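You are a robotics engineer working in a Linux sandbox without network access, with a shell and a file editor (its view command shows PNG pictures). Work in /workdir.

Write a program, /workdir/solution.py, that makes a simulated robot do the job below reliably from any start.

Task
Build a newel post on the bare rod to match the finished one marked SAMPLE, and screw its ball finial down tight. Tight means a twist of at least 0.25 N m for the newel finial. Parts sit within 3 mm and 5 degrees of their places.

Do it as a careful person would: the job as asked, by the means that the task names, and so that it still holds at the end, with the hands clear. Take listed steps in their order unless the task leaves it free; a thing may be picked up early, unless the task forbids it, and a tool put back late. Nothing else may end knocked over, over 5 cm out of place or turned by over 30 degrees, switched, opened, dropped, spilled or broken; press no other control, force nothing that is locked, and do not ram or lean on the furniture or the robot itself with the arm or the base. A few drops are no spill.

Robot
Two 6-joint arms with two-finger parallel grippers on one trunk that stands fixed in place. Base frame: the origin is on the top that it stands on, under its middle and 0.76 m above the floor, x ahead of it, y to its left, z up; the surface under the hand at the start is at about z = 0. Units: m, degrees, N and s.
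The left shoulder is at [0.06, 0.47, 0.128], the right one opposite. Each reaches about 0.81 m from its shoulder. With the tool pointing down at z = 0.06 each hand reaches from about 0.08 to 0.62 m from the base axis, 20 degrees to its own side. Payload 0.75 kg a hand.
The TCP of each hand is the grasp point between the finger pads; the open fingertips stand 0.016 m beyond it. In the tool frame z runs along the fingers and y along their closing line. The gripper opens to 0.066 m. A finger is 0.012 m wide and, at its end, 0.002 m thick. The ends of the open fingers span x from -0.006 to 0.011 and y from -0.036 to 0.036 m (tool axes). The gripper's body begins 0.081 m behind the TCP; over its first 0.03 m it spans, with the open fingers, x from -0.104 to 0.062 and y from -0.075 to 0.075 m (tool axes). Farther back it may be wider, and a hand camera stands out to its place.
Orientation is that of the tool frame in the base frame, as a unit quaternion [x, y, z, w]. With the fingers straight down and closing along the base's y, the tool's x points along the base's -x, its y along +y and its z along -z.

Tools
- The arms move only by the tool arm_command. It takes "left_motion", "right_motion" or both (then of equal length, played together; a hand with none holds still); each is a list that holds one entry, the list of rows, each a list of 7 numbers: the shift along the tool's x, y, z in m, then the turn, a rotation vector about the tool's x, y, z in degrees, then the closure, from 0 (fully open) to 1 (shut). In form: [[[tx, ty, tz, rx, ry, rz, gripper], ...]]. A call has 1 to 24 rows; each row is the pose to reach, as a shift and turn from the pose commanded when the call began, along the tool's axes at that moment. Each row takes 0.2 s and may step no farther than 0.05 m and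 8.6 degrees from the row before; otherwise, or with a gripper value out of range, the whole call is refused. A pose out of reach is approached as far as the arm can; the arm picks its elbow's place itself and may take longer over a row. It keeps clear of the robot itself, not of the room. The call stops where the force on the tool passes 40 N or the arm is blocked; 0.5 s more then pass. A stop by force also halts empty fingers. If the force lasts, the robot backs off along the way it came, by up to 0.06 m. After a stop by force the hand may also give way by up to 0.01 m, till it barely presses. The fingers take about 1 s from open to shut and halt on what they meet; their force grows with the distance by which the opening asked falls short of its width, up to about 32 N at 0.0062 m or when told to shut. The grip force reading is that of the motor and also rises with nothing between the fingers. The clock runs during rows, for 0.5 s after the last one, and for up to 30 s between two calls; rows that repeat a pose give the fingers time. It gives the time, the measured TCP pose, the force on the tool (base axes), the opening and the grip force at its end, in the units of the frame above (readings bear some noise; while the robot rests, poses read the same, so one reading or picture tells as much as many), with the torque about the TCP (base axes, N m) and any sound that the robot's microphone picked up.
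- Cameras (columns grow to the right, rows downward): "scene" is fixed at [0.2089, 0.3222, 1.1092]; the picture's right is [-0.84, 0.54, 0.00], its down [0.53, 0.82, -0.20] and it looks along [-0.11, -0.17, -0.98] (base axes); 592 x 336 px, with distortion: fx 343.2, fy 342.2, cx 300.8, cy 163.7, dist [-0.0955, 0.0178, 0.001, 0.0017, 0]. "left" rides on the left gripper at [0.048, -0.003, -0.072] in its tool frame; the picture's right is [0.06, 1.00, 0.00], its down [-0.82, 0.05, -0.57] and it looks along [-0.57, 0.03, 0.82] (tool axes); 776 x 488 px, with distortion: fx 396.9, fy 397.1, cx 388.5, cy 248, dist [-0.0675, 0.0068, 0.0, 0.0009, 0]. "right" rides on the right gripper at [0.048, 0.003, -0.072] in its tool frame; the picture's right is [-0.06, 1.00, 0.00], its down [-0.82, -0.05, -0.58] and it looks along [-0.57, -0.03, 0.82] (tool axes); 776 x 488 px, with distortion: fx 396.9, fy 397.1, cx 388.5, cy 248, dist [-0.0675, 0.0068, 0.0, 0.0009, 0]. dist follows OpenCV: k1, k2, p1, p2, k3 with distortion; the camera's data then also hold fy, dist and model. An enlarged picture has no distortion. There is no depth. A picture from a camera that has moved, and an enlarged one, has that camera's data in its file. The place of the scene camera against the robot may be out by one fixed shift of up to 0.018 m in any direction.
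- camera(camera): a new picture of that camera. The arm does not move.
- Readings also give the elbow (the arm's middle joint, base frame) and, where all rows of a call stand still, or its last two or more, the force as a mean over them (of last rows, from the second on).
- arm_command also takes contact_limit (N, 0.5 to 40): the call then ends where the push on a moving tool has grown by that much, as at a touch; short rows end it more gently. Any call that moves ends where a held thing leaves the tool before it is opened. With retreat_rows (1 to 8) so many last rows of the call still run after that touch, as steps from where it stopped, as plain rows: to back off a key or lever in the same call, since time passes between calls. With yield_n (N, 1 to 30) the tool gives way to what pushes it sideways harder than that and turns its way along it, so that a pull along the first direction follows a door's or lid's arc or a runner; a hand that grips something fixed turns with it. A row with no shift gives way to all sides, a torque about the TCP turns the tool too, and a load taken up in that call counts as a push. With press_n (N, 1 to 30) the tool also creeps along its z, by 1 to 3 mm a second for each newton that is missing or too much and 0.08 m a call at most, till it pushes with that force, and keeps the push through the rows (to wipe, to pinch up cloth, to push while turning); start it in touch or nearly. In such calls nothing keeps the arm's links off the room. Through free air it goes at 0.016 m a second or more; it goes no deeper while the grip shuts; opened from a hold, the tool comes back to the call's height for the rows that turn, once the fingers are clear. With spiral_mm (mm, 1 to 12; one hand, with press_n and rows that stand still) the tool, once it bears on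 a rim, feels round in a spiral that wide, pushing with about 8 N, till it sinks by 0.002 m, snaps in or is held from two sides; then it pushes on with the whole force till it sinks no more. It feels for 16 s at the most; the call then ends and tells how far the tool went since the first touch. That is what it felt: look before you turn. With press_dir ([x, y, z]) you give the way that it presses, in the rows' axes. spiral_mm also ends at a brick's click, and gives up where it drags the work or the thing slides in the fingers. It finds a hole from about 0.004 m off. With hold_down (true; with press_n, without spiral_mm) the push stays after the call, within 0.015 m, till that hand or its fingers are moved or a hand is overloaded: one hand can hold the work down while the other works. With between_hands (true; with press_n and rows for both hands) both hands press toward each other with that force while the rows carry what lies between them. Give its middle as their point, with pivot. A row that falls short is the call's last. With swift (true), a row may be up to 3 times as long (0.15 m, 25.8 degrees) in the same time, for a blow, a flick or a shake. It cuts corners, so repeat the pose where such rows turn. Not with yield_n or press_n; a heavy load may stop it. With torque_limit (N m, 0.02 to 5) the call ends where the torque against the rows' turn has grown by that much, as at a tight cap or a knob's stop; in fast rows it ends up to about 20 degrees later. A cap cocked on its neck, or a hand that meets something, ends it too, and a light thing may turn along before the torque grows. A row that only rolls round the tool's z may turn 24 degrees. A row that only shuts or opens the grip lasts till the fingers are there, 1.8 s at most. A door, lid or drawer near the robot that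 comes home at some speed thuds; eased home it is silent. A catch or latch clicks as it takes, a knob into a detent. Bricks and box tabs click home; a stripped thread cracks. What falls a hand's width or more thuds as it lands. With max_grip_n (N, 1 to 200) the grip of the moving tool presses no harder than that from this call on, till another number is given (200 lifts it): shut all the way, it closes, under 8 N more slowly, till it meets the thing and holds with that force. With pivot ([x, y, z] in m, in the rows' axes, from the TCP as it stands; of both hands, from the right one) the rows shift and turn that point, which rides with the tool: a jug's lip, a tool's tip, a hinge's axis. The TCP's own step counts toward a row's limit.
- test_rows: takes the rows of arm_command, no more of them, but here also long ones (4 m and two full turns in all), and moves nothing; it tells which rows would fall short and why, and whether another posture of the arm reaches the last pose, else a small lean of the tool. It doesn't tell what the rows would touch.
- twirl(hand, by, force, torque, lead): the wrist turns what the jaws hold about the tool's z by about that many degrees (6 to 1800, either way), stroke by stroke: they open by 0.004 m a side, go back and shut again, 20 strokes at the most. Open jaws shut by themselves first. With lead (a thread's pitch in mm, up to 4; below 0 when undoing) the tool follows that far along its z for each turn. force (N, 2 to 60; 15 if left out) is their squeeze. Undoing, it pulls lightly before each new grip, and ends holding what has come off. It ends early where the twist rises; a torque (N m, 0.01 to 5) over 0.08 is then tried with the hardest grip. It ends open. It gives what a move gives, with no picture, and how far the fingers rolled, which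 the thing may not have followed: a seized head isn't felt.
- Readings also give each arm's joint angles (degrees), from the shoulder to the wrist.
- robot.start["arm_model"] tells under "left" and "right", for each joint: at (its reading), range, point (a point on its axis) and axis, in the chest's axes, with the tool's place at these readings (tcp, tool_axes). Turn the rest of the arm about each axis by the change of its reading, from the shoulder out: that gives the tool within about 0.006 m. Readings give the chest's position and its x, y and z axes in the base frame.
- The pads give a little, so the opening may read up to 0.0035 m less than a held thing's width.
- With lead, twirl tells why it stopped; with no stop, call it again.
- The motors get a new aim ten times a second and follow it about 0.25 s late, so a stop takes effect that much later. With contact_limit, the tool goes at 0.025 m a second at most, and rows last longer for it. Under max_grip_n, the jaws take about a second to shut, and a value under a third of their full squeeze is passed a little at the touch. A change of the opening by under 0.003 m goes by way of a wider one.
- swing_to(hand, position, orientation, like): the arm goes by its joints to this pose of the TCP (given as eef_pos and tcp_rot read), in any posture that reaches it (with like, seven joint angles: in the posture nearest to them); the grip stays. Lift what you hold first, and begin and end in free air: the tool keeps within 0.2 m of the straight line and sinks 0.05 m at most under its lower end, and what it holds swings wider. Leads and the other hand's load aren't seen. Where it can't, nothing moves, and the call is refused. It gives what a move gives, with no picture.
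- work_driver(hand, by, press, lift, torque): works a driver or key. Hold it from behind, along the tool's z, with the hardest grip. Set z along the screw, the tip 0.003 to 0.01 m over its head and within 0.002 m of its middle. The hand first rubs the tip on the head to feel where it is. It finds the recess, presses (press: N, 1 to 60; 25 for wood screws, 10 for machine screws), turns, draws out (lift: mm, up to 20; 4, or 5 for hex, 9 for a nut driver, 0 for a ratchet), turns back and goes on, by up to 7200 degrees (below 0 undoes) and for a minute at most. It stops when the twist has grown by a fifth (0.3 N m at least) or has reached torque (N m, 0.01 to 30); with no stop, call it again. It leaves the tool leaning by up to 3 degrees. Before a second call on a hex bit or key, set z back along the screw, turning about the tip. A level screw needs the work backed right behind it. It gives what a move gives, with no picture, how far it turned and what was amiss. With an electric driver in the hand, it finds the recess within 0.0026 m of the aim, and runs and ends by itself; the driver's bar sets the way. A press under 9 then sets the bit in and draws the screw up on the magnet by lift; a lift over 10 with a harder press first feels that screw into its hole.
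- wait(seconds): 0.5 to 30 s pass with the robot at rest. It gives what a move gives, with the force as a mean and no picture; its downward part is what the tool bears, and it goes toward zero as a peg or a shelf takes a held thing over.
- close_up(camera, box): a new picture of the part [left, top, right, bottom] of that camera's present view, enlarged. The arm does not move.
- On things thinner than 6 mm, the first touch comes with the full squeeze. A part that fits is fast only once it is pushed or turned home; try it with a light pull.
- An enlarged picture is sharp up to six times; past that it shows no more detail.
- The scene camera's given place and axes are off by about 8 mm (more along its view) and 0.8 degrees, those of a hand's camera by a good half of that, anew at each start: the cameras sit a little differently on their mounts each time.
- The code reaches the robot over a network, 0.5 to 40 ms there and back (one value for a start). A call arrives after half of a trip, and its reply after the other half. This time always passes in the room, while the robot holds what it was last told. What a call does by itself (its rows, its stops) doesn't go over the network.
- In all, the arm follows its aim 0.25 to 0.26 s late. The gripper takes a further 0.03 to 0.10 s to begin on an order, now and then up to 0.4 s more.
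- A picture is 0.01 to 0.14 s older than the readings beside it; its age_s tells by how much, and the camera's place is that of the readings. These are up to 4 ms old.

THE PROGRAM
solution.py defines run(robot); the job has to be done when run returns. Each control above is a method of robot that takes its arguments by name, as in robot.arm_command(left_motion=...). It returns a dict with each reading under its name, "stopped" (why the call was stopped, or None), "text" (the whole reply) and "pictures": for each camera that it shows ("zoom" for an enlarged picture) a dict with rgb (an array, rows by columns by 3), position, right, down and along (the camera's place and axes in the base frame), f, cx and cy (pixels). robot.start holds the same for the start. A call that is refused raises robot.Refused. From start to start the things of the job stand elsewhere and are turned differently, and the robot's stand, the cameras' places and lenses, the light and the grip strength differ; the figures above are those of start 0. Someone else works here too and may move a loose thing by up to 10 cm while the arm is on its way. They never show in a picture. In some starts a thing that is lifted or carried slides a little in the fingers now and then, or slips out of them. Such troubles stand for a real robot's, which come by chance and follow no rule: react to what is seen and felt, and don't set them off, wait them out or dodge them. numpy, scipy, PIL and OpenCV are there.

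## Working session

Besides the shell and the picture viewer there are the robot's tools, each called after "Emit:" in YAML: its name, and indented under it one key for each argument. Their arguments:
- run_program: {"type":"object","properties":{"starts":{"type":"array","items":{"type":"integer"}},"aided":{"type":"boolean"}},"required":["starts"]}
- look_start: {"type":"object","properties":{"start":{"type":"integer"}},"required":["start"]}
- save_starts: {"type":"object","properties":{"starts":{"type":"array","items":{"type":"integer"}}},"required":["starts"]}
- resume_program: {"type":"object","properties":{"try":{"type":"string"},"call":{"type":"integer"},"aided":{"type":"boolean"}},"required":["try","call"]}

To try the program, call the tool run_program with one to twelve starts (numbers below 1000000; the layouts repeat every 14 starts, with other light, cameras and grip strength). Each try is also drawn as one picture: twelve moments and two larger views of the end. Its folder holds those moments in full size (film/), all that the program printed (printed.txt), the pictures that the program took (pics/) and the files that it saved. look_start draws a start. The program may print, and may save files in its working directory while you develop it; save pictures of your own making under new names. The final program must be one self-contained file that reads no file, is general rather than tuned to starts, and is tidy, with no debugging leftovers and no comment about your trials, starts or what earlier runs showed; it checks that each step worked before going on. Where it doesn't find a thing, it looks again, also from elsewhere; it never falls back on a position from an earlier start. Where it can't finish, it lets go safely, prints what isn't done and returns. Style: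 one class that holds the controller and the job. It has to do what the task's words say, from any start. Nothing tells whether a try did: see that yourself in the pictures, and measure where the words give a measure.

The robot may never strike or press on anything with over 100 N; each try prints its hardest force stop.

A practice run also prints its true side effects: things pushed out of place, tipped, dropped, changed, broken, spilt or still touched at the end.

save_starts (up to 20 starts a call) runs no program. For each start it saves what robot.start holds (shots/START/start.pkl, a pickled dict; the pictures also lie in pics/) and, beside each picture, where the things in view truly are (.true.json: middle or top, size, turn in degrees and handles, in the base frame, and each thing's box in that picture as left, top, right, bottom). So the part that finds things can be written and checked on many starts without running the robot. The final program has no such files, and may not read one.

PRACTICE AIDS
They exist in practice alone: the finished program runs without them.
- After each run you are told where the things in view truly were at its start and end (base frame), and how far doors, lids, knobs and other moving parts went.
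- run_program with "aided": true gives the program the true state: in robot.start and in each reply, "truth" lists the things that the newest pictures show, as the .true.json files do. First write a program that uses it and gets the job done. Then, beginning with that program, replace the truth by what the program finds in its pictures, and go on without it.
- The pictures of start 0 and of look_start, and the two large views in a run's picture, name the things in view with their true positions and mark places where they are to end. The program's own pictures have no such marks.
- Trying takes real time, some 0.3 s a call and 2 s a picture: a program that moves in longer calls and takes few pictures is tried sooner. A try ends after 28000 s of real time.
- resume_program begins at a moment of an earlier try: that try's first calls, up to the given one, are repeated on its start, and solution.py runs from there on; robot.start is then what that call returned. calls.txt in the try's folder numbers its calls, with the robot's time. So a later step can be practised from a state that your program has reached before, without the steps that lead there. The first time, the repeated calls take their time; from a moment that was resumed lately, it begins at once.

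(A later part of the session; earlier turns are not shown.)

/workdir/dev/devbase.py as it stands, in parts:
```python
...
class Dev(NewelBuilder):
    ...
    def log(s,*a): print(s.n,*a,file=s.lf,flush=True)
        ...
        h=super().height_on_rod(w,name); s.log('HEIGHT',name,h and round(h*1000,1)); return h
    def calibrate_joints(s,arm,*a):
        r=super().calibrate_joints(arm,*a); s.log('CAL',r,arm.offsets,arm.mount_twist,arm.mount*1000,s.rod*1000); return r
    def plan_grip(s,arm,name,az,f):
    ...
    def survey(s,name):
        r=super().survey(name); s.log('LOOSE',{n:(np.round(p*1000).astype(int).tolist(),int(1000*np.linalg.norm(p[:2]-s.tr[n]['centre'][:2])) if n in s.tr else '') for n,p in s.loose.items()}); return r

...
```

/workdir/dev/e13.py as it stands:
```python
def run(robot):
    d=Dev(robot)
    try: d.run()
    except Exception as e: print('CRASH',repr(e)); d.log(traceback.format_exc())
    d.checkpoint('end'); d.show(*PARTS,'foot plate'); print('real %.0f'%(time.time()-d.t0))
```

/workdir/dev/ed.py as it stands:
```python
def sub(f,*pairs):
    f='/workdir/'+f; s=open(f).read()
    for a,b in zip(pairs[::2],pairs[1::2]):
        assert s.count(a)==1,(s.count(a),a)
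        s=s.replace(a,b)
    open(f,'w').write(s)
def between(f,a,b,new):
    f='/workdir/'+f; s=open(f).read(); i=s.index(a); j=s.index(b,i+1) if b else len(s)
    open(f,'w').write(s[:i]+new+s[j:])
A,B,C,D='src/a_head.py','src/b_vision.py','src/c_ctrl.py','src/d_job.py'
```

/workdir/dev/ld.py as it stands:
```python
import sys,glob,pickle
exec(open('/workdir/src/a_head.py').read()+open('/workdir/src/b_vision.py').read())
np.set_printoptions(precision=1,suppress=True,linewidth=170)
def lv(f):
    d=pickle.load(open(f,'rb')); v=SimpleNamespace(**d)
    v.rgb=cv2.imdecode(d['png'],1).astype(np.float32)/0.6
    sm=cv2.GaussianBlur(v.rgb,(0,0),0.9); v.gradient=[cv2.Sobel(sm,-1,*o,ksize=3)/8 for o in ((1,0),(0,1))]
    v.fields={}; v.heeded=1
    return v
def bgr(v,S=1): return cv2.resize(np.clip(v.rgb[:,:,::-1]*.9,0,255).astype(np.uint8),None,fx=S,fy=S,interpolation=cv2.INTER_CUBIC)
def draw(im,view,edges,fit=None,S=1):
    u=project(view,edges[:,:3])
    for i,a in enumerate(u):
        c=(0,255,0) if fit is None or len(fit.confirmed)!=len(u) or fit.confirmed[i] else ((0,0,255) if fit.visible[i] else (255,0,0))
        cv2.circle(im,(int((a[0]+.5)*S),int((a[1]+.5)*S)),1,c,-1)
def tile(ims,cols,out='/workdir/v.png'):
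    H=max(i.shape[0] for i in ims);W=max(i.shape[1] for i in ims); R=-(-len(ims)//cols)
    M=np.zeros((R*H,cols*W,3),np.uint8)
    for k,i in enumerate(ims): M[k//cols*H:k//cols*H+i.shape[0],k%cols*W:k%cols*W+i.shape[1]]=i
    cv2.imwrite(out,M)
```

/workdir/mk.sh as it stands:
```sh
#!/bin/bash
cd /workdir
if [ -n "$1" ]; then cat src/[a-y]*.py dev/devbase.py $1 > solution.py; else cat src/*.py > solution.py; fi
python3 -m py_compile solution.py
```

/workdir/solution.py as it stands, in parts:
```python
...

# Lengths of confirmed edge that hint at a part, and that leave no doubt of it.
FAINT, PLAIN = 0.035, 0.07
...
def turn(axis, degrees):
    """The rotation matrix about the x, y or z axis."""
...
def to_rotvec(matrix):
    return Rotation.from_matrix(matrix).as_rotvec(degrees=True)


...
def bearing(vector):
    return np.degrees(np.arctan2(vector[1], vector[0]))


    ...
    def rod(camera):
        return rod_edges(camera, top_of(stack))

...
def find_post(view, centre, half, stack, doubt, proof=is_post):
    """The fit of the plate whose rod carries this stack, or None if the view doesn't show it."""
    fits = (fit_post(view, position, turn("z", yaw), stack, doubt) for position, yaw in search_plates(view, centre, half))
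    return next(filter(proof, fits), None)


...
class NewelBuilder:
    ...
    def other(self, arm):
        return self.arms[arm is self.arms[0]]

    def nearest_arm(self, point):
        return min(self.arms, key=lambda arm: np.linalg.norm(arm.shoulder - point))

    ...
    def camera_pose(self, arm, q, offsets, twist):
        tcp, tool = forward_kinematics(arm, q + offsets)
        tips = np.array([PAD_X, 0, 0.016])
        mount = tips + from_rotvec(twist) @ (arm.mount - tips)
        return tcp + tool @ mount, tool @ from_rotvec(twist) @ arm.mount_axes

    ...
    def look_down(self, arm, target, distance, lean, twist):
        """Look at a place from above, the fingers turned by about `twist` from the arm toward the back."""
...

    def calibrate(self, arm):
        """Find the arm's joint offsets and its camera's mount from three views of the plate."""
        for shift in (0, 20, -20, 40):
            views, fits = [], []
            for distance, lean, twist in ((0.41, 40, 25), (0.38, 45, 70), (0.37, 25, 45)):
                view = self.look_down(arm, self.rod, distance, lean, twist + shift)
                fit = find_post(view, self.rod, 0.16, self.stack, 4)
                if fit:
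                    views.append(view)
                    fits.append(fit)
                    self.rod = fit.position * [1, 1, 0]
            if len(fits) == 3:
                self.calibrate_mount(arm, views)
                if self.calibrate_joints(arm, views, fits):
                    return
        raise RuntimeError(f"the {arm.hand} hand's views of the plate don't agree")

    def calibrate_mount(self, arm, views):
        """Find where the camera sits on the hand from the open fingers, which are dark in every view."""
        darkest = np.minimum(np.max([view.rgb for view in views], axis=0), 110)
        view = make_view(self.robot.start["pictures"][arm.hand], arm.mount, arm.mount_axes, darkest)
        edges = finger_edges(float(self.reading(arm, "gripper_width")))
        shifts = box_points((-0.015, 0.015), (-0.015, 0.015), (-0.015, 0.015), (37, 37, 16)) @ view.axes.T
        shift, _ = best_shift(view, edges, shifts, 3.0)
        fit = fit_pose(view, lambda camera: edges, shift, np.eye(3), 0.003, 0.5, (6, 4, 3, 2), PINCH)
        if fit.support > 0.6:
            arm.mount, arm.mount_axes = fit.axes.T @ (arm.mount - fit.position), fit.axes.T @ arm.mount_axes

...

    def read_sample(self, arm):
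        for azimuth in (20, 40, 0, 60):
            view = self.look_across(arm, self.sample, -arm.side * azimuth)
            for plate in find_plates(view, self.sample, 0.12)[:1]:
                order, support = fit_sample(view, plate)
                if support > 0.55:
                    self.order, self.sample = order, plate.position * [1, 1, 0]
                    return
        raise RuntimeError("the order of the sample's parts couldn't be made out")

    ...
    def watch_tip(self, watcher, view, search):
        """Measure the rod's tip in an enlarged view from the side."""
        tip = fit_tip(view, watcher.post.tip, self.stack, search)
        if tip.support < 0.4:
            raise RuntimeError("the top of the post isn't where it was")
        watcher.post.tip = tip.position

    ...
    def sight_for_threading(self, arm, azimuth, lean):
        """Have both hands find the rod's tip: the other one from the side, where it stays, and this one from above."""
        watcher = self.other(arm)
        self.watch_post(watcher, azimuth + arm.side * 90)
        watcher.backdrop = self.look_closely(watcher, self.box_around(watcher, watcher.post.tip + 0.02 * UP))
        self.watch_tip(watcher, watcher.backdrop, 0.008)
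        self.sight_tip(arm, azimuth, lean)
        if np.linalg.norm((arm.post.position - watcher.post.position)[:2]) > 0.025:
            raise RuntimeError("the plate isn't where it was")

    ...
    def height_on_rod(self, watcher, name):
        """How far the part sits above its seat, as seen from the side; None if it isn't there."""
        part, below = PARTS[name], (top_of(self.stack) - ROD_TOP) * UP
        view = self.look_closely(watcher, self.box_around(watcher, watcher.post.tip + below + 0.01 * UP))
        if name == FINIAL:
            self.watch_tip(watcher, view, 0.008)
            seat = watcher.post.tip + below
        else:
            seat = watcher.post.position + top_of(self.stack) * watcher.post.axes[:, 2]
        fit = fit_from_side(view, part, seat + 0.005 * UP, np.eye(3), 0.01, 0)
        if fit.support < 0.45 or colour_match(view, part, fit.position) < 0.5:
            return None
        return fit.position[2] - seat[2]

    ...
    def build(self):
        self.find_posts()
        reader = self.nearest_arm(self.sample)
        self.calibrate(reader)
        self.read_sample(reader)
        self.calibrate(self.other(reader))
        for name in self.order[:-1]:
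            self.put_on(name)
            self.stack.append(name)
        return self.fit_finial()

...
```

```bash
cd /workdir && cat > /tmp/e.py <<'EOF'
exec(open('/workdir/dev/ed.py').read())
between(C,'    def calibrate(self, arm):','    def calibrate_mount(','''    def calibrate(self):
        """Find the arms' joint offsets and their cameras' mounts from three views of the plate each.

        One arm looks before and after the other, so that it shows if the plate is moved meanwhile.
        """
        inner = self.nearest_arm(self.sample)
        outer = self.other(inner)
        for shift in (0, 10, -10):
            sightings = [self.view_plate(arm, distance, lean, twist + shift) for arm, (distance, lean, twist)
                         in zip((outer, outer, inner, inner, inner, outer), 2 * CALIBRATION_VIEWS)]
            for arm in self.arms:
                self.calibrate_mount(arm, [view for viewer, view, _ in sightings if viewer is arm])
            if self.calibrate_joints(sightings):
                return
        raise RuntimeError("the views of the plate don't agree")

    def view_plate(self, arm, distance, lean, twist):
        """Gives the arm, its view of the plate from above, and the plate's fit in that view."""
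        for change in (0, 20, -20, 40):
            view = self.look_down(arm, self.rod, distance, lean, twist + change)
            fit = find_post(view, self.rod, 0.16, self.stack, 4)
            if fit:
                self.rod = fit.position * [1, 1, 0]
                return arm, view, fit
        raise RuntimeError("the plate isn't to be seen from above")

''')
between(C,'    def calibrate_joints(',None,'''    def calibrate_joints(self, sightings):
        """Fit the joints' offsets to views of a plate that stood still. Says whether the views agree."""
        first = bearing(sightings[0][2].axes[:, 0])

        def misfit(x):
            plate, flat, unknowns = np.array([x[0], x[1], 0]) / 1000, turn("z", x[2]), x[3:].reshape(2, 9)
            errors = [(unknowns / CALIBRATION_DOUBT).ravel()]
            for arm, view, fit in sightings:
                offsets, twist = np.split(unknowns[int(arm is self.arms[1])], [6])
                seen = fit.axes @ turn("z", 90 * np.round((first - bearing(fit.axes[:, 0])) / 90))
                position, axes = self.camera_pose(arm, view.q, offsets, twist)
                errors += [(plate + flat @ seen.T @ (view.position - fit.position) - position) / 0.0015,
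                           to_rotvec(flat @ seen.T @ view.axes @ axes.T) / 0.3]
            return np.concatenate(errors)

        best = least_squares(misfit, np.r_[1000 * self.rod[:2], first, np.zeros(18)])
        agreed = np.abs(best.fun).max() < 3.5
        if agreed:
            self.rod = np.array([*best.x[:2], 0]) / 1000
            for arm, unknowns in zip(self.arms, best.x[3:].reshape(2, 9)):
                arm.offsets, arm.mount_twist = np.split(unknowns, [6])
        return agreed
''')
sub(A,'''# Lengths of confirmed edge''','''# Views of the plate as (distance, lean, twist), and how far the six joints and a camera's mount may be out.
CALIBRATION_VIEWS = [(0.41, 40, 25), (0.38, 45, 70), (0.37, 25, 45)]
CALIBRATION_DOUBT = np.array([1.4, 0.7, 0.7, 3.0, 3.0, 3.0, 0.4, 0.4, 0.4])

# Lengths of confirmed edge''')
sub(D,'''        reader = self.nearest_arm(self.sample)
        self.calibrate(reader)
        self.read_sample(reader)
        self.calibrate(self.other(reader))
''','''        self.calibrate()
        self.read_sample()
''','''    def read_sample(self, arm):
''','''    def read_sample(self):
        arm = self.nearest_arm(self.sample)
''','self.watch_tip(watcher, watcher.backdrop, 0.008)','self.watch_tip(watcher, watcher.backdrop, 0.012)','self.watch_tip(watcher, view, 0.008)','self.watch_tip(watcher, view, 0.012)')
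sub('dev/devbase.py',"""    def calibrate_joints(s,arm,*a):
        r=super().calibrate_joints(arm,*a); s.log('CAL',r,arm.offsets,arm.mount_twist,arm.mount*1000,s.rod*1000); return r""","""    def calibrate_joints(s,*a):
        r=super().calibrate_joints(*a); s.log('CAL',r,[(arm.offsets,arm.mount_twist,arm.mount*1000) for arm in s.arms],s.rod*1000); return r""")
EOF
python3 /tmp/e.py && ./mk.sh dev/e13.py && cp solution.py dev/sol_027.py
```

```text
(no output)
```

Emit:
run_program:
  starts: [1,2,4,7,8,9,10,11,12,13,14,20]
  aided: true

```text
start 1: the program ran to its end; ended at 687 s after 453 calls; force stops 0; side effects: none; picture: runs/027_start1/film.png
truly, at the start (base frame, m): newel foot plate middle [0.139, -0.016, 0.118], turned -84.0 degrees; newel foot cover middle [0.09, 0.125, 0.026], turned -90.0 degrees; newel tube middle [0.16, 0.285, 0.043], turned -90.0 degrees; newel collar middle [0.03, 0.285, 0.023], turned -90.0 degrees; newel urn middle [0.16, 0.2, 0.045], turned -90.0 degrees; newel bead middle [0.078, 0.22, 0.038], turned -90.0 degrees; newel neck ring middle [0.015, 0.165, 0.023], turned -90.0 degrees; newel finial middle [0.17, 0.115, 0.045], turned -90.0 degrees; gear wheel middle [0.512, -0.521, 0.04], turned -90.0 degrees; cement flake middle [0.394, -0.38, 0.002], turned 29.0 degrees; cement flake middle [0.458, -0.39, 0.002], turned 71.0 degrees; cement flake middle [0.448, -0.354, 0.002], turned 48.0 degrees; cement flake middle [0.487, -0.335, 0.002], turned 35.0 degrees; wire end middle [0.461, -0.314, 0.001], turned -47.0 degrees; cement flake middle [0.426, -0.3, 0.002], turned 13.0 degrees; rusty plate middle [0.296, -0.332, 0.002], turned -90.0 degrees
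truly, at the end (base frame, m): 
Setback: the neck ring isn't where it was.
The post is built, and its finial is screwed down with 0.43 N m.
real 1991

start 2: the program ran to its end; ended at 655 s after 445 calls; force stops 2, the hardest at 43 N; side effects: none; picture: runs/027_start2/film.png
truly, at the start (base frame, m): newel foot plate middle [0.133, -0.022, 0.118], turned -90.0 degrees; newel foot cover middle [0.081, 0.135, 0.026], turned -88.0 degrees; newel tube middle [0.147, 0.296, 0.043], turned -88.0 degrees; newel collar middle [0.017, 0.293, 0.023], turned -88.0 degrees; newel urn middle [0.149, 0.211, 0.045], turned -88.0 degrees; newel bead middle [0.067, 0.229, 0.038], turned -88.0 degrees; newel neck ring middle [0.005, 0.173, 0.023], turned -88.0 degrees; newel finial middle [0.161, 0.127, 0.045], turned -88.0 degrees; gear wheel middle [0.512, -0.521, 0.04], turned -90.0 degrees; cement flake middle [0.394, -0.38, 0.002], turned 29.0 degrees; cement flake middle [0.458, -0.39, 0.002], turned 71.0 degrees; cement flake middle [0.448, -0.354, 0.002], turned 48.0 degrees; cement flake middle [0.482, -0.376, 0.002], turned -57.0 degrees; cement flake middle [0.487, -0.335, 0.002], turned 35.0 degrees; wire end middle [0.461, -0.314, 0.001], turned -47.0 degrees; cement flake middle [0.426, -0.3, 0.002], turned 13.0 degrees
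truly, at the end (base frame, m): newel foot plate middle [0.133, -0.022, 0.118], turned -90.0 degrees; newel foot cover middle [0.134, -0.022, 0.021], turned -71.0 degrees; newel tube middle [0.133, -0.022, 0.06], turned -90.0 degrees; newel collar middle [0.133, -0.022, 0.095], turned 109.0 degrees; newel urn middle [0.133, -0.022, 0.133], turned -111.0 degrees; newel bead middle [0.133, -0.022, 0.186], turned -80.0 degrees; newel neck ring middle [0.133, -0.022, 0.217], turned -90.0 degrees; newel finial middle [0.161, 0.128, 0.045], turned -91.0 degrees; ball finial middle [0.305, 0.562, 0.033], turned 136.0 degrees; stained base cover middle [0.394, 0.486, 0.013], turned -30.0 degrees; stepped ring middle [0.344, 0.472, 0.008], turned 0.0 degrees; glass clip middle [0.386, 0.449, 0.01], turned -30.0 degrees; pipe elbow middle [0.393, 0.58, 0.022], turned -102.0 degrees; gate clamp middle [0.374, 0.335, 0.026], turned -6.0 degrees; ball middle [0.432, 0.556, 0.017], turned 0.0 degrees; ball finial middle [0.228, 0.522, 0.031], turned 37.0 degrees
Setback: the hand met something on its way down to the foot cover.
Setback: the left arm was stopped: stopped in row 7 (left hand): the force on the tool passed its limit at 43 N (the readings are from after the stop); the commanded pose is now the measured one.
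Setback: the hand met something on its way down to the finial.
Setback: the hand met something on its way down to the finial.
Setback: the hand met something on its way down to the finial.
Setback: the left arm was stopped: stopped in row 8 (left hand): the force on the tool passed its limit at 40 N (the readings are from after the stop); the commanded pose is now the measured one.
Setback: the hand met something on its way down to the finial.
Setback: the jaws closed to 0 mm on the finial.
Giving up: the finial couldn't be put on the rod. Not done: finial.
real 1761

start 4: the program ran to its end; ended at 868 s after 576 calls; force stops 1, the hardest at 46 N; side effects: none; picture: runs/027_start4/film.png
truly, at the start (base frame, m): newel foot plate middle [0.132, -0.032, 0.118], turned -88.0 degrees; newel foot cover middle [0.095, 0.136, 0.026], turned -83.0 degrees; newel tube middle [0.143, 0.303, 0.043], turned -83.0 degrees; newel collar middle [0.014, 0.286, 0.023], turned -83.0 degrees; newel urn middle [0.154, 0.219, 0.045], turned -83.0 degrees; newel bead middle [0.07, 0.228, 0.038], turned -83.0 degrees; newel neck ring middle [0.015, 0.166, 0.023], turned -83.0 degrees; newel finial middle [0.175, 0.136, 0.045], turned -83.0 degrees; gear wheel middle [0.512, -0.521, 0.04], turned -90.0 degrees; cement flake middle [0.394, -0.38, 0.002], turned 29.0 degrees; cement flake middle [0.458, -0.39, 0.002], turned 71.0 degrees; cement flake middle [0.448, -0.354, 0.002], turned 48.0 degrees; cement flake middle [0.482, -0.376, 0.002], turned -57.0 degrees; cement flake middle [0.487, -0.335, 0.002], turned 35.0 degrees; stained base cover middle [0.394, 0.487, 0.014], turned -32.0 degrees; wire end middle [0.461, -0.314, 0.001], turned -47.0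 degrees
truly, at the end (base frame, m): 
Setback: the left arm was stopped: stopped in row 6 (left hand): the force on the tool passed its limit at 46 N (the readings are from after the stop); the commanded pose is now the measured one.
Setback: the hand met something on its way down to the foot cover.
Setback: the tube slipped out of the fingers.
The collar isn't to be seen on the bench.
The post is built, and its finial is screwed down with 0.43 N m.
real 2430

start 7: the program ran to its end; ended at 36 s after 15 calls; force stops 0; side effects: none; picture: runs/027_start7/film.png
truly, at the start (base frame, m): newel foot plate middle [0.156, -0.025, 0.118], turned -99.0 degrees; newel foot cover middle [0.098, 0.123, 0.026], turned -89.0 degrees; newel tube middle [0.164, 0.285, 0.043], turned -89.0 degrees; newel collar middle [0.034, 0.282, 0.023], turned -89.0 degrees; newel urn middle [0.166, 0.2, 0.045], turned -89.0 degrees; newel bead middle [0.084, 0.218, 0.038], turned -89.0 degrees; newel neck ring middle [0.022, 0.161, 0.023], turned -89.0 degrees; newel finial middle [0.179, 0.115, 0.045], turned -89.0 degrees; gear wheel middle [0.512, -0.521, 0.04], turned -90.0 degrees; cement flake middle [0.394, -0.38, 0.002], turned 29.0 degrees; cement flake middle [0.458, -0.39, 0.002], turned 71.0 degrees; cement flake middle [0.448, -0.354, 0.002], turned 48.0 degrees; cement flake middle [0.482, -0.376, 0.002], turned -57.0 degrees; wire end middle [0.461, -0.314, 0.001], turned -47.0 degrees; cement flake middle [0.426, -0.3, 0.002], turned 13.0 degrees; rusty plate middle [0.296, -0.332, 0.002], turned -90.0 degrees
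truly, at the end (base frame, m): 
Giving up: the right hand has no room to look from. Not done: foot cover, tube, collar, urn, bead, neck ring, finial.
real 44

start 8: the program ran to its end; ended at 685 s after 363 calls; force stops 0; side effects: none; picture: runs/027_start8/film.png
truly, at the start (base frame, m): newel foot plate middle [0.133, -0.03, 0.118], turned -94.0 degrees; newel foot cover middle [0.077, 0.119, 0.026], turned -89.0 degrees; newel tube middle [0.144, 0.28, 0.043], turned -89.0 degrees; newel collar middle [0.014, 0.277, 0.023], turned -89.0 degrees; newel urn middle [0.146, 0.195, 0.045], turned -89.0 degrees; newel bead middle [0.063, 0.213, 0.038], turned -89.0 degrees; newel neck ring middle [0.001, 0.157, 0.023], turned -89.0 degrees; newel finial middle [0.157, 0.11, 0.045], turned -89.0 degrees; gear wheel middle [0.512, -0.521, 0.04], turned -90.0 degrees; cement flake middle [0.394, -0.38, 0.002], turned 29.0 degrees; cement flake middle [0.458, -0.39, 0.002], turned 71.0 degrees; cement flake middle [0.448, -0.354, 0.002], turned 48.0 degrees; cement flake middle [0.482, -0.376, 0.002], turned -57.0 degrees; cement flake middle [0.487, -0.335, 0.002], turned 35.0 degrees; wire end middle [0.461, -0.314, 0.001], turned -47.0 degrees; cement flake middle [0.426, -0.3, 0.002], turned 13.0 degrees
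truly, at the end (base frame, m): 
Setback: the foot cover isn't where it was.
The collar isn't to be seen on the bench.
Setback: the collar slipped out of the fingers.
The collar isn't to be seen on the bench.
The collar isn't to be seen on the bench.
The collar isn't to be seen on the bench.
The collar isn't to be seen on the bench.
Giving up: the collar couldn't be put on the rod. Not done: collar, urn, bead, neck ring, finial.
real 1696

start 9: the program ran to its end; ended at 674 s after 464 calls; force stops 0; side effects: none; picture: runs/027_start9/film.png
truly, at the start (base frame, m): newel foot plate middle [0.158, -0.03, 0.118], turned -100.0 degrees; newel foot cover middle [0.1, 0.122, 0.026], turned -90.0 degrees; newel tube middle [0.169, 0.283, 0.043], turned -90.0 degrees; newel collar middle [0.039, 0.282, 0.023], turned -90.0 degrees; newel urn middle [0.17, 0.198, 0.045], turned -90.0 degrees; newel bead middle [0.088, 0.217, 0.038], turned -90.0 degrees; newel neck ring middle [0.025, 0.162, 0.023], turned -90.0 degrees; newel finial middle [0.18, 0.113, 0.045], turned -90.0 degrees; gear wheel middle [0.512, -0.521, 0.04], turned -90.0 degrees; cement flake middle [0.394, -0.38, 0.002], turned 29.0 degrees; cement flake middle [0.458, -0.39, 0.002], turned 71.0 degrees; cement flake middle [0.448, -0.354, 0.002], turned 48.0 degrees; cement flake middle [0.482, -0.376, 0.002], turned -57.0 degrees; wire end middle [0.461, -0.314, 0.001], turned -47.0 degrees; cement flake middle [0.426, -0.3, 0.002], turned 13.0 degrees; rusty plate middle [0.296, -0.332, 0.002], turned -90.0 degrees
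truly, at the end (base frame, m): 
truly, parts that move: pliers handle turns from 0 (shut) to 32 (open) degrees: 0 at the start, 0 to 0 on the way, 0 at the end
The post is built, and its finial is screwed down with 0.51 N m.
real 1972

start 10: the program ran to its end; ended at 640 s after 447 calls; force stops 0; side effects: none; picture: runs/027_start10/film.png
truly, at the start (base frame, m): newel foot plate middle [0.145, -0.024, 0.118], turned -98.0 degrees; newel foot cover middle [0.093, 0.134, 0.026], turned -86.0 degrees; newel tube middle [0.153, 0.298, 0.043], turned -86.0 degrees; newel collar middle [0.024, 0.29, 0.023], turned -86.0 degrees; newel urn middle [0.159, 0.214, 0.045], turned -86.0 degrees; newel bead middle [0.076, 0.228, 0.038], turned -86.0 degrees; newel neck ring middle [0.016, 0.169, 0.023], turned -86.0 degrees; newel finial middle [0.174, 0.129, 0.045], turned -86.0 degrees; gear wheel middle [0.512, -0.521, 0.04], turned -90.0 degrees; cement flake middle [0.394, -0.38, 0.002], turned 29.0 degrees; cement flake middle [0.458, -0.39, 0.002], turned 71.0 degrees; cement flake middle [0.448, -0.354, 0.002], turned 48.0 degrees; cement flake middle [0.482, -0.376, 0.002], turned -57.0 degrees; wire end middle [0.461, -0.314, 0.001], turned -47.0 degrees; cement flake middle [0.426, -0.3, 0.002], turned 13.0 degrees; rusty plate middle [0.296, -0.332, 0.002], turned -90.0 degrees
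truly, at the end (base frame, m): 
truly, parts that move: pliers handle turns from 0 (shut) to 32 (open) degrees: 0 at the start, 0 to 0 on the way, 0 at the end
The post is built, and its finial is screwed down with 0.45 N m.
real 1933

start 11: the program ran to its end; ended at 899 s after 609 calls; force stops 3, the hardest at 43 N; side effects: none; picture: runs/027_start11/film.png
truly, at the start (base frame, m): newel foot plate middle [0.143, -0.031, 0.118], turned -89.0 degrees; newel foot cover middle [0.094, 0.112, 0.026], turned -90.0 degrees; newel tube middle [0.165, 0.271, 0.043], turned -90.0 degrees; newel collar middle [0.035, 0.272, 0.023], turned -90.0 degrees; newel urn middle [0.165, 0.186, 0.045], turned -90.0 degrees; newel bead middle [0.083, 0.207, 0.038], turned -90.0 degrees; newel neck ring middle [0.019, 0.152, 0.023], turned -90.0 degrees; newel finial middle [0.174, 0.101, 0.045], turned -90.0 degrees; gear wheel middle [0.512, -0.521, 0.04], turned -90.0 degrees; cement flake middle [0.394, -0.38, 0.002], turned 29.0 degrees; cement flake middle [0.458, -0.39, 0.002], turned 71.0 degrees; cement flake middle [0.448, -0.354, 0.002], turned 48.0 degrees; cement flake middle [0.482, -0.376, 0.002], turned -57.0 degrees; cement flake middle [0.487, -0.335, 0.002], turned 35.0 degrees; wire end middle [0.461, -0.314, 0.001], turned -47.0 degrees; cement flake middle [0.426, -0.3, 0.002], turned 13.0 degrees
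truly, at the end (base frame, m): newel foot plate middle [0.143, -0.031, 0.118], turned -89.0 degrees; newel foot cover middle [0.143, -0.031, 0.021], turned -65.0 degrees; newel tube middle [0.143, -0.031, 0.06], turned -103.0 degrees; newel collar middle [0.142, -0.031, 0.095], turned 57.0 degrees; newel urn middle [0.142, -0.03, 0.133], turned -122.0 degrees; newel bead middle [0.142, -0.031, 0.186], turned 30.0 degrees; newel neck ring middle [0.143, -0.031, 0.217], turned -96.0 degrees; newel finial middle [0.174, 0.101, 0.045], turned -90.0 degrees; ball finial middle [0.315, 0.554, 0.033], turned 142.0 degrees; stained base cover middle [0.394, 0.486, 0.014], turned -32.0 degrees; stepped ring middle [0.342, 0.476, 0.008], turned -1.0 degrees; ball finial middle [0.23, 0.519, 0.031], turned 34.0 degrees; glass clip middle [0.383, 0.452, 0.01], turned -31.0 degrees; gate clamp middle [0.374, 0.335, 0.026], turned -6.0 degrees; pipe elbow middle [0.393, 0.58, 0.022], turned -103.0 degrees; clamp nut middle [0.34, 0.317, 0.03], turned -6.0 degrees
Setback: the hand met something on its way down to the foot cover.
Setback: the hand met something on its way down to the foot cover.
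Setback: the left arm was stopped: stopped in row 5 (left hand): the force on the tool passed its limit at 40 N (the readings are from after the stop); the commanded pose is now the measured one.
The collar isn't to be seen on the bench.
Setback: the left arm can't reach [ 0.2 -0.   0.3].
Setback: the collar stuck on the rod.
Setback: the bead didn't go onto the rod.
Setback: the hand met something on its way down to the finial.
Setback: the left arm was stopped: stopped in row 5 (left hand): the force on the tool passed its limit at 43 N (the readings are from after the stop); the commanded pose is now the measured one.
Setback: the hand met something on its way down to the finial.
Setback: the left arm was stopped: stopped in row 7 (left hand): the force on the tool passed its limit at 43 N (the readings are from after the stop); the commanded pose is now the measured one.
Setback: the hand met something on its way down to the finial.
Setback: the hand met something on its way down to the finial.
Giving up: the finial couldn't be put on the rod. Not done: finial.
real 2352

start 12: the program ran to its end; ended at 719 s after 489 calls; force stops 3, the hardest at 43 N; side effects: none; picture: runs/027_start12/film.png
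truly, at the start (base frame, m): newel foot plate middle [0.136, -0.019, 0.118], turned -93.0 degrees; newel foot cover middle [0.087, 0.124, 0.026], turned -88.0 degrees; newel tube middle [0.152, 0.286, 0.043], turned -88.0 degrees; newel collar middle [0.022, 0.282, 0.023], turned -88.0 degrees; newel urn middle [0.155, 0.201, 0.045], turned -88.0 degrees; newel bead middle [0.072, 0.219, 0.038], turned -88.0 degrees; newel neck ring middle [0.011, 0.162, 0.023], turned -88.0 degrees; newel finial middle [0.167, 0.116, 0.045], turned -88.0 degrees; gear wheel middle [0.512, -0.521, 0.04], turned -90.0 degrees; cement flake middle [0.394, -0.38, 0.002], turned 29.0 degrees; cement flake middle [0.458, -0.39, 0.002], turned 71.0 degrees; cement flake middle [0.448, -0.354, 0.002], turned 48.0 degrees; cement flake middle [0.482, -0.376, 0.002], turned -57.0 degrees; gate clamp middle [0.374, 0.335, 0.026], turned -6.0 degrees; clamp nut middle [0.34, 0.317, 0.03], turned -6.0 degrees; cement flake middle [0.487, -0.335, 0.002], turned 35.0 degrees
truly, at the end (base frame, m): newel foot plate middle [0.136, -0.019, 0.118], turned -93.0 degrees; newel foot cover middle [0.136, -0.018, 0.021], turned -12.0 degrees; newel tube middle [0.136, -0.019, 0.06], turned -75.0 degrees; newel collar middle [0.135, -0.019, 0.095], turned 109.0 degrees; newel urn middle [0.136, -0.019, 0.133], turned -115.0 degrees; newel bead middle [0.136, -0.019, 0.186], turned -83.0 degrees; newel neck ring middle [0.135, -0.018, 0.217], turned -89.0 degrees; newel finial middle [0.167, 0.116, 0.045], turned -88.0 degrees; ball finial middle [0.304, 0.559, 0.034], turned 148.0 degrees; stained base cover middle [0.394, 0.487, 0.014], turned -32.0 degrees; stepped ring middle [0.341, 0.478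, 0.008], turned 0.0 degrees; glass clip middle [0.382, 0.453, 0.01], turned -33.0 degrees; ball finial middle [0.228, 0.521, 0.031], turned 37.0 degrees; pipe elbow middle [0.393, 0.58, 0.022], turned -103.0 degrees; gate clamp middle [0.374, 0.335, 0.026], turned -6.0 degrees; ball middle [0.43, 0.557, 0.017], turned 0.0 degrees
Setback: the hand met something on its way down to the foot cover.
Setback: the hand met something on its way down to the foot cover.
Setback: the tube isn't where it was.
Setback: the left arm has no clear way to [ 0.1 -0.   0.3].
Setback: the left arm was stopped: stopped in row 6 (left hand): the force on the tool passed its limit at 41 N (the readings are from after the stop); the commanded pose is now the measured one.
Setback: the hand met something on its way down to the finial.
Setback: the hand met something on its way down to the finial.
Setback: the hand met something on its way down to the finial.
Setback: the left arm was stopped: stopped in row 7 (left hand): the force on the tool passed its limit at 41 N (the readings are from after the stop); the commanded pose is now the measured one.
Setback: the hand met something on its way down to the finial.
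Giving up: the finial couldn't be put on the rod. Not done: finial.
real 1966

start 13: the program ran to its end; ended at 722 s after 503 calls; force stops 1, the hardest at 43 N; side effects: none; picture: runs/027_start13/film.png
truly, at the start (base frame, m): newel foot plate middle [0.147, -0.018, 0.118], turned -86.0 degrees; newel foot cover middle [0.078, 0.131, 0.026], turned -89.0 degrees; newel tube middle [0.145, 0.292, 0.043], turned -89.0 degrees; newel collar middle [0.015, 0.29, 0.023], turned -89.0 degrees; newel urn middle [0.147, 0.207, 0.045], turned -89.0 degrees; newel bead middle [0.065, 0.225, 0.038], turned -89.0 degrees; newel neck ring middle [0.003, 0.169, 0.023], turned -89.0 degrees; newel finial middle [0.159, 0.122, 0.045], turned -89.0 degrees; gear wheel middle [0.512, -0.521, 0.04], turned -90.0 degrees; cement flake middle [0.394, -0.38, 0.002], turned 29.0 degrees; cement flake middle [0.458, -0.39, 0.002], turned 71.0 degrees; cement flake middle [0.448, -0.354, 0.002], turned 48.0 degrees; cement flake middle [0.482, -0.376, 0.002], turned -57.0 degrees; wire end middle [0.461, -0.314, 0.001], turned -47.0 degrees; ball finial middle [0.317, 0.55, 0.034], turned 151.0 degrees; cement flake middle [0.426, -0.3, 0.002], turned 13.0 degrees
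truly, at the end (base frame, m): newel foot plate middle [0.148, -0.019, 0.118], turned -87.0 degrees; newel foot cover middle [0.148, -0.02, 0.021], turned -13.0 degrees; newel tube middle [0.148, -0.02, 0.059], turned -99.0 degrees; newel collar middle [0.148, -0.02, 0.095], turned 120.0 degrees; newel urn middle [0.148, -0.019, 0.133], turned -110.0 degrees; newel bead middle [0.147, -0.019, 0.186], turned -81.0 degrees; newel neck ring middle [0.148, -0.019, 0.217], turned -91.0 degrees; newel finial middle [0.148, -0.019, 0.255], turned -138.0 degrees; stained base cover middle [0.394, 0.487, 0.014], turned -32.0 degrees; glass clip middle [0.381, 0.454, 0.01], turned -35.0 degrees; pipe elbow middle [0.391, 0.58, 0.022], turned -106.0 degrees; ball middle [0.428, 0.556, 0.017], turned 0.0 degrees; gear wheel middle [0.512, -0.521, 0.04], turned -90.0 degrees; gate clamp middle [0.374, 0.335, 0.026], turned -6.0 degrees; end cap middle [0.444, 0.441, 0.009], turned 0.0 degrees; cement flake middle [0.394, -0.38, 0.002], turned 29.0 degrees
Setback: the left arm was stopped: stopped in row 6 (left hand): the force on the tool passed its limit at 43 N (the readings are from after the stop); the commanded pose is now the measured one.
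Setback: the tube isn't where it was.
Setback: the finial isn't where it was.
The post is built, and its finial is screwed down with 0.48 N m.
real 2060

start 14: the program ran to its end; ended at 54 s after 23 calls; force stops 0; side effects: none; picture: runs/027_start14/film.png
truly, at the start (base frame, m): newel foot plate middle [0.146, -0.022, 0.118], turned -89.0 degrees; newel foot cover middle [0.087, 0.12, 0.026], turned -90.0 degrees; newel tube middle [0.156, 0.28, 0.043], turned -90.0 degrees; newel collar middle [0.026, 0.279, 0.023], turned -90.0 degrees; newel urn middle [0.157, 0.195, 0.045], turned -90.0 degrees; newel bead middle [0.074, 0.214, 0.038], turned -90.0 degrees; newel neck ring middle [0.012, 0.159, 0.023], turned -90.0 degrees; newel finial middle [0.167, 0.11, 0.045], turned -90.0 degrees; gear wheel middle [0.512, -0.521, 0.04], turned -90.0 degrees; cement flake middle [0.394, -0.38, 0.002], turned 29.0 degrees; cement flake middle [0.458, -0.39, 0.002], turned 71.0 degrees; cement flake middle [0.448, -0.354, 0.002], turned 48.0 degrees; cement flake middle [0.482, -0.376, 0.002], turned -57.0 degrees; cement flake middle [0.487, -0.335, 0.002], turned 35.0 degrees; wire end middle [0.461, -0.314, 0.001], turned -47.0 degrees; cement flake middle [0.426, -0.3, 0.002], turned 13.0 degrees
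truly, at the end (base frame, m): 
Giving up: the left hand has no room to look from. Not done: foot cover, tube, collar, urn, bead, neck ring, finial.
real 79

start 20: the program ran to its end; ended at 649 s after 444 calls; force stops 0; side effects: none; picture: runs/027_start20/film.png
truly, at the start (base frame, m): newel foot plate middle [0.148, -0.023, 0.118], turned -98.0 degrees; newel foot cover middle [0.079, 0.126, 0.026], turned -91.0 degrees; newel tube middle [0.151, 0.285, 0.043], turned -91.0 degrees; newel collar middle [0.021, 0.287, 0.023], turned -91.0 degrees; newel urn middle [0.15, 0.2, 0.045], turned -91.0 degrees; newel bead middle [0.069, 0.221, 0.038], turned -91.0 degrees; newel neck ring middle [0.005, 0.167, 0.023], turned -91.0 degrees; newel finial middle [0.159, 0.115, 0.045], turned -91.0 degrees; gear wheel middle [0.512, -0.521, 0.04], turned -90.0 degrees; cement flake middle [0.394, -0.38, 0.002], turned 29.0 degrees; cement flake middle [0.458, -0.39, 0.002], turned 71.0 degrees; cement flake middle [0.448, -0.354, 0.002], turned 48.0 degrees; cement flake middle [0.482, -0.376, 0.002], turned -57.0 degrees; gate clamp middle [0.374, 0.335, 0.026], turned -6.0 degrees; clamp nut middle [0.34, 0.317, 0.03], turned -6.0 degrees; glass clip middle [0.381, 0.454, 0.01], turned -35.0 degrees
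truly, at the end (base frame, m): 
The post is built, and its finial is screwed down with 0.42 N m.
real 1944
```

```bash
cd /workdir; for s in 2 4 11 12 13; do echo "## $s"; grep -E "PLAN (foot|finial)|met something|was stopped" runs/027_start$s/dev.log | cut -c1-110; done; for s in 1 9 10 20; do echo "## $s"; grep -E "PLAN (foot|finial)" runs/027_start$s/dev.log; done; grep -n -B14 -m1 "met something" runs/027_start2/dev.log | cut -c1-220
```

```text
## 2
32 PLAN foot cover rod az -137 grip 150 40 room 15.9
45 PRINT Setback: the hand met something on its way down to the foot cover.
53 PLAN foot cover rod az -137 grip 135 40 room 21.0
66 PRINT Setback: the left arm was stopped: stopped in row 7 (left hand): the force on the tool passed its lim
70 PLAN foot cover rod az -137 grip -155 25 room 14.0
342 PLAN finial rod az -137 grip -45 44 room 19.6
355 PRINT Setback: the hand met something on its way down to the finial.
359 PLAN finial rod az -137 grip -65 44 room 19.4
370 PRINT Setback: the hand met something on its way down to the finial.
374 PLAN finial rod az -137 grip -80 44 room 22.7
385 PRINT Setback: the hand met something on its way down to the finial.
389 PLAN finial rod az -137 grip -100 44 room 19.2
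402 PRINT Setback: the left arm was stopped: stopped in row 8 (left hand): the force on the tool passed its li
406 PLAN finial rod az -137 grip -120 44 room 18.5
419 PRINT Setback: the hand met something on its way down to the finial.
423 PLAN finial rod az -137 grip -30 35 room 16.3
## 4
32 PLAN foot cover rod az -136 grip 150 40 room 14.1
45 PRINT Setback: the left arm was stopped: stopped in row 6 (left hand): the force on the tool passed its lim
53 PLAN foot cover rod az -136 grip 135 40 room 18.7
64 PRINT Setback: the hand met something on its way down to the foot cover.
72 PLAN foot cover rod az -136 grip 120 30 room 14.0
424 PLAN finial rod az -136 grip -105 44 room 36.5
## 11
33 PLAN foot cover rod az -135 grip 150 40 room 15.4
46 PRINT Setback: the hand met something on its way down to the foot cover.
54 PLAN foot cover rod az -134 grip 135 35 room 21.8
67 PRINT Setback: the hand met something on its way down to the foot cover.
71 PLAN foot cover rod az -134 grip -160 15 room 16.9
180 PRINT Setback: the left arm was stopped: stopped in row 5 (left hand): the force on the tool passed its li
508 PLAN finial rod az -134 grip -40 44 room 19.7
521 PRINT Setback: the hand met something on its way down to the finial.
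525 PLAN finial rod az -134 grip -60 44 room 18.8
538 PRINT Setback: the left arm was stopped: stopped in row 5 (left hand): the force on the tool passed its li
542 PLAN finial rod az -134 grip -75 44 room 18.8
553 PRINT Setback: the hand met something on its way down to the finial.
557 PLAN finial rod az -135 grip -95 44 room 20.2
570 PRINT Setback: the left arm was stopped: stopped in row 7 (left hand): the force on the tool passed its li
574 PLAN finial rod az -134 grip -115 44 room 18.6
587 PRINT Setback: the hand met something on its way down to the finial.
591 PLAN finial rod az -134 grip -130 44 room 18.3
604 PRINT Setback: the hand met something on its way down to the finial.
## 12
32 PLAN foot cover rod az -136 grip 150 40 room 15.6
45 PRINT Setback: the hand met something on its way down to the foot cover.
53 PLAN foot cover rod az -136 grip 135 40 room 18.3
64 PRINT Setback: the hand met something on its way down to the foot cover.
72 PLAN foot cover rod az -136 grip 145 25 room 15.2
392 PLAN finial rod az -136 grip -45 44 room 24.2
405 PRINT Setback: the left arm was stopped: stopped in row 6 (left hand): the force on the tool passed its li
409 PLAN finial rod az -135 grip -65 44 room 16.8
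420 PRINT Setback: the hand met something on its way down to the finial.
424 PLAN finial rod az -136 grip -80 44 room 21.3
435 PRINT Setback: the hand met something on its way down to the finial.
439 PLAN finial rod az -136 grip -100 44 room 18.0
450 PRINT Setback: the hand met something on its way down to the finial.
454 PLAN finial rod az -136 grip -120 44 room 18.2
467 PRINT Setback: the left arm was stopped: stopped in row 7 (left hand): the force on the tool passed its li
471 PLAN finial rod az -136 grip -30 35 room 22.0
484 PRINT Setback: the hand met something on its way down to the finial.
## 13
32 PLAN foot cover rod az -135 grip 145 40 room 14.3
45 PRINT Setback: the left arm was stopped: stopped in row 6 (left hand): the force on the tool passed its lim
53 PLAN foot cover rod az -135 grip 150 25 room 14.7
344 PLAN finial rod az -135 grip -45 44 room 20.9
360 PLAN finial rod az -136 grip -110 44 room 36.5
## 1
29 PLAN foot cover rod az -130 grip -5 40 room 14.6
312 PLAN finial rod az -135 grip -110 44 room 36.5
## 9
28 PLAN foot cover rod az -135 grip -5 40 room 13.7
319 PLAN finial rod az -135 grip -110 44 room 36.5
## 10
27 PLAN foot cover rod az -135 grip 0 40 room 15.8
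301 PLAN finial rod az -135 grip -110 44 room 36.5
## 20
32 PLAN foot cover rod az -150 grip -5 40 room 15.8
305 PLAN finial rod az -135 grip -115 44 room 36.5
36-32 PLAN foot cover rod az -137 grip 150 40 room 15.9
37-33 watch_post>travel r t 88.9 p [ 277.  -184.3  224. ] az -46 lean -33.5 F [10.6, 6.4, 4.4] Mz 0.14 w 66.2 0.0  
38-34 fit_post [131.6 -18.5  -3.7] tip [132.6 -19.6 233.3] yaw -0.0 0.88 rod 0.79 plate 0.95
39-35 fit_tip [-0.4  0.1  1. ] 0.73
40-36 sight_tip>travel l t 92.2 p [154.    3.1 279.5] az -136 lean 39.9 F [-5.9, 12.9, -7.8] Mz 0.17 w 66.2 0.1  
41-37 fit_post [132.4 -20.4   0.3] tip [132.7 -20.4 237.3] yaw -0.1 0.97 rod 1.00 plate 0.94
42-38 pick>travel l t 96.1 p [ 85.  132.4 193. ] az 150 lean 40.3 F [0.6, -2.3, 4.4] Mz 0.17 w 66.2 0.0  
43-39 pick l t 97.2 p [ 85.8 131.7 130.8] az 150 lean 40.2 F [1.8, -2.3, 4.5] Mz -0.05 w 66.2 0.1  
44-40 fit_standing [ 80.  134.7   9. ] 0.84 col 1.0
45-41 pick l t 99.4 p [ 86.4 130.7  69.7] az 150 lean 39.8 F [0.4, -3.2, 3.8] Mz -0.03 w 66.2 0.0  
46-42 fit_standing [ 80.4 134.3  13.9] 0.74 col 1.0
47-43 pick l t 100.9 p [ 87.4 128.7  49.4] az 150 lean 39.9 F [0.6, -3.1, 5.2] Mz -0.08 w 66.2 0.1  
48-44 fit_standing [ 80.  134.1  13.7] 0.76 col 1.0
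49-45 pick l t 102.9 p [ 87.8 126.8  46.3] az 152 lean 39.3 F [3.6, -2.9, 37.4] Mz 0.14 w 66.2 0.8  
50:45 PRINT Setback: the hand met something on its way down to the foot cover.
```

```bash
cd /workdir && for s in 1 2 4 8 9 10 11 12 13 20; do echo "## $s"; grep -E "LOOSE" runs/027_start$s/dev.log | head -1| cut -c1-330; done; grep -E "LOOSE" runs/027_start2/dev.log | tail -9 | cut -c1-330; grep -A18 -m1 "PLAN finial" runs/027_start2/dev.log | cut -c1-170
```

```text
## 1
29 LOOSE {'foot cover': ([92, 124, 15], 1), 'tube': ([163, 287, 15], 2), 'collar': ([33, 286, 15], 2), 'urn': ([163, 201, 15], 3), 'bead': ([81, 221, 15], 3), 'neck ring': ([19, 164, 15], 3), 'finial': ([174, 116, 15], 3)}
## 2
32 LOOSE {'foot cover': ([78, 136, 15], 3), 'tube': ([145, 300, 15], 4), 'urn': ([148, 214, 15], 3), 'bead': ([65, 232, 15], 3), 'neck ring': ([3, 175, 15], 3), 'finial': ([314, 281, 15], 217)}
## 4
32 LOOSE {'foot cover': ([101, 141, 15], 7), 'tube': ([149, 305, 15], 6), 'urn': ([160, 221, 15], 6), 'bead': ([77, 231, 15], 6), 'neck ring': ([21, 167, 15], 6), 'finial': ([317, 279, 15], 200)}
## 8
31 LOOSE {'foot cover': ([81, 122, 15], 4), 'tube': ([153, 282, 15], 9), 'urn': ([153, 197, 15], 6), 'bead': ([71, 218, 15], 9), 'neck ring': ([5, 163, 15], 7), 'finial': ([320, 277, 15], 232)}
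## 9
28 LOOSE {'foot cover': ([94, 123, 15], 6), 'tube': ([167, 284, 15], 2), 'collar': ([37, 285, 15], 3), 'urn': ([166, 199, 15], 4), 'bead': ([85, 220, 15], 4), 'neck ring': ([22, 165, 15], 3), 'finial': ([175, 115, 15], 5)}
## 10
27 LOOSE {'foot cover': ([95, 136, 15], 2), 'tube': ([157, 301, 15], 4), 'collar': ([27, 293, 15], 4), 'urn': ([162, 216, 15], 3), 'bead': ([79, 231, 15], 3), 'neck ring': ([21, 171, 15], 4), 'finial': ([177, 132, 15], 4)}
## 11
33 LOOSE {'foot cover': ([103, 114, 15], 8), 'tube': ([176, 276, 15], 11), 'urn': ([175, 191, 15], 10), 'bead': ([93, 211, 15], 10), 'neck ring': ([30, 156, 15], 11), 'finial': ([329, 286, 15], 241)}
## 12
32 LOOSE {'foot cover': ([90, 125, 15], 2), 'tube': ([156, 289, 15], 4), 'urn': ([159, 204, 15], 4), 'bead': ([77, 221, 15], 4), 'neck ring': ([18, 165, 15], 7), 'finial': ([319, 282, 15], 224)}
## 13
32 LOOSE {'foot cover': ([77, 137, 15], 5), 'tube': ([145, 295, 15], 2), 'urn': ([146, 210, 15], 3), 'bead': ([65, 229, 15], 4), 'neck ring': ([8, 177, 15], 9), 'finial': ([314, 280, 15], 221)}
## 20
32 LOOSE {'foot cover': ([77, 127, 15], 2), 'tube': ([151, 287, 15], 1), 'urn': ([150, 202, 15], 1), 'bead': ([68, 223, 15], 2), 'neck ring': ([6, 169, 15], 1), 'finial': ([159, 117, 15], 1)}
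215 LOOSE {'urn': ([148, 214, 15], 3), 'bead': ([65, 232, 15], 3), 'neck ring': ([3, 175, 15], 3), 'finial': ([314, 281, 15], 216)}
260 LOOSE {'bead': ([65, 232, 15], 3), 'neck ring': ([3, 175, 15], 3), 'finial': ([314, 281, 15], 216)}
300 LOOSE {'neck ring': ([3, 175, 15], 3), 'finial': ([314, 281, 15], 216)}
342 LOOSE {'finial': ([334, 463, 15], 376)}
359 LOOSE {'finial': ([332, 486, -2], 396)}
374 LOOSE {'finial': ([334, 488, 1], 399)}
389 LOOSE {'finial': ([335, 487, -2], 398)}
406 LOOSE {'finial': ([338, 487, -3], 400)}
423 LOOSE {'finial': ([342, 479, -3], 395)}
342 PLAN finial rod az -137 grip -45 44 room 19.6
343 watch_post>travel r t 486.3 p [ 277.1 -181.7  225. ] az -47 lean -34.0 F [11.3, 7.1, 3.2] Mz 0.16 w 66.2 0.0  stops so far: 1, the hardest at 43 N
344 fit_post [131.8 -18.7  -3.8] tip [134.  -18.5 233.2] yaw 0.2 0.90 rod 0.73 plate 0.95
345 fit_tip [-2.1 -0.9  1.9] 0.59
346 sight_tip>travel l t 490.3 p [153.    0.2 281.3] az -136 lean 43.5 F [-6.7, 14.0, -8.1] Mz 0.19 w 66.0 0.1  stops so far: 1, the hardest at 43 N
347 fit_post [132.3 -20.6   0. ] tip [132.8 -20.4 237. ] yaw -0.1 0.93 rod 0.84 plate 0.96
348 pick>travel l t 494.9 p [328.  465.8 212.2] az -46 lean 44.2 F [8.7, 5.7, 3.0] Mz -0.18 w 63.3 0.1  stops so far: 1, the hardest at 43 N
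349 pick l t 495.9 p [327.8 468.4 154.5] az -45 lean 43.9 F [-1.0, 1.9, 5.8] Mz -0.2 w 63.3 0.1  stops so far: 1, the hardest at 43 N
350 fit_standing [332.1 482.2  16.7] 0.92 col 1.0
351 pick l t 497.7 p [326.2 485.3 100.7] az -45 lean 43.8 F [1.2, 0.5, 6.5] Mz -0.2 w 63.3 0.2  stops so far: 1, the hardest at 43 N
352 fit_standing [332.6 484.7  -0.8] 0.94 col 1.0
353 pick l t 499.8 p [326.7 488.7  57.9] az -45 lean 43.9 F [2.6, 0.9, 5.6] Mz -0.17 w 63.3 0.1  stops so far: 1, the hardest at 43 N
354 fit_standing [332.1 486.   -2.1] 0.87 col 1.0
355 pick l t 501.9 p [333.  491.5  48.8] az -45 lean 45.1 F [-3.1, -4.4, 37.8] Mz 0.63 w 62.7 0.1  stops so far: 1, the hardest at 43 N
355 PRINT Setback: the hand met something on its way down to the finial.
356 free_hand>set_jaws l t 503.9 p [333.  491.7  49.9] az -45 lean 45.1 F [-1.2, -3.2, 2.1] Mz 0.4 w 65.8 0.1 {'max_grip_n': 200} left hand out of reach, approached as fa
357 free_hand>rise l t 506.8 p [319.7 490.9 259.5] az -45 lean 45.8 F [2.8, -1.7, -6.8] Mz 0.17 w 65.9 0.0  stops so far: 1, the hardest at 43 N
358 survey>survey>travel l t 508.6 p [311.9 509.9 289.4] az -31 lean 40.7 F [2.4, -0.9, -7.3] Mz 0.13 w 65.9 0.1  stops so far: 1, the hardest at 43 N
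359 LOOSE {'finial': ([332, 486, -2], 396)}
```

```bash
cd /workdir && ls runs/027_start2 | grep survey | head; python3 - <<'EOF'
exec(open('/workdir/dev/ld.py').read())
fs=sorted(glob.glob('/workdir/runs/027_start2/view_*survey.pkl'))[:3]+sorted(glob.glob('/workdir/runs/027_start1/view_*survey.pkl'))[:1]
tile([bgr(lv(f)) for f in fs],2)
EOF
```

```text
view_028_survey-survey.pkl
view_030_survey-survey.pkl
view_032_survey-survey.pkl
view_049_survey-survey.pkl
view_051_survey-survey.pkl
view_053_survey-survey.pkl
view_070_survey-survey.pkl
view_121_survey-survey.pkl
view_166_survey-survey.pkl
view_215_survey-survey.pkl
```

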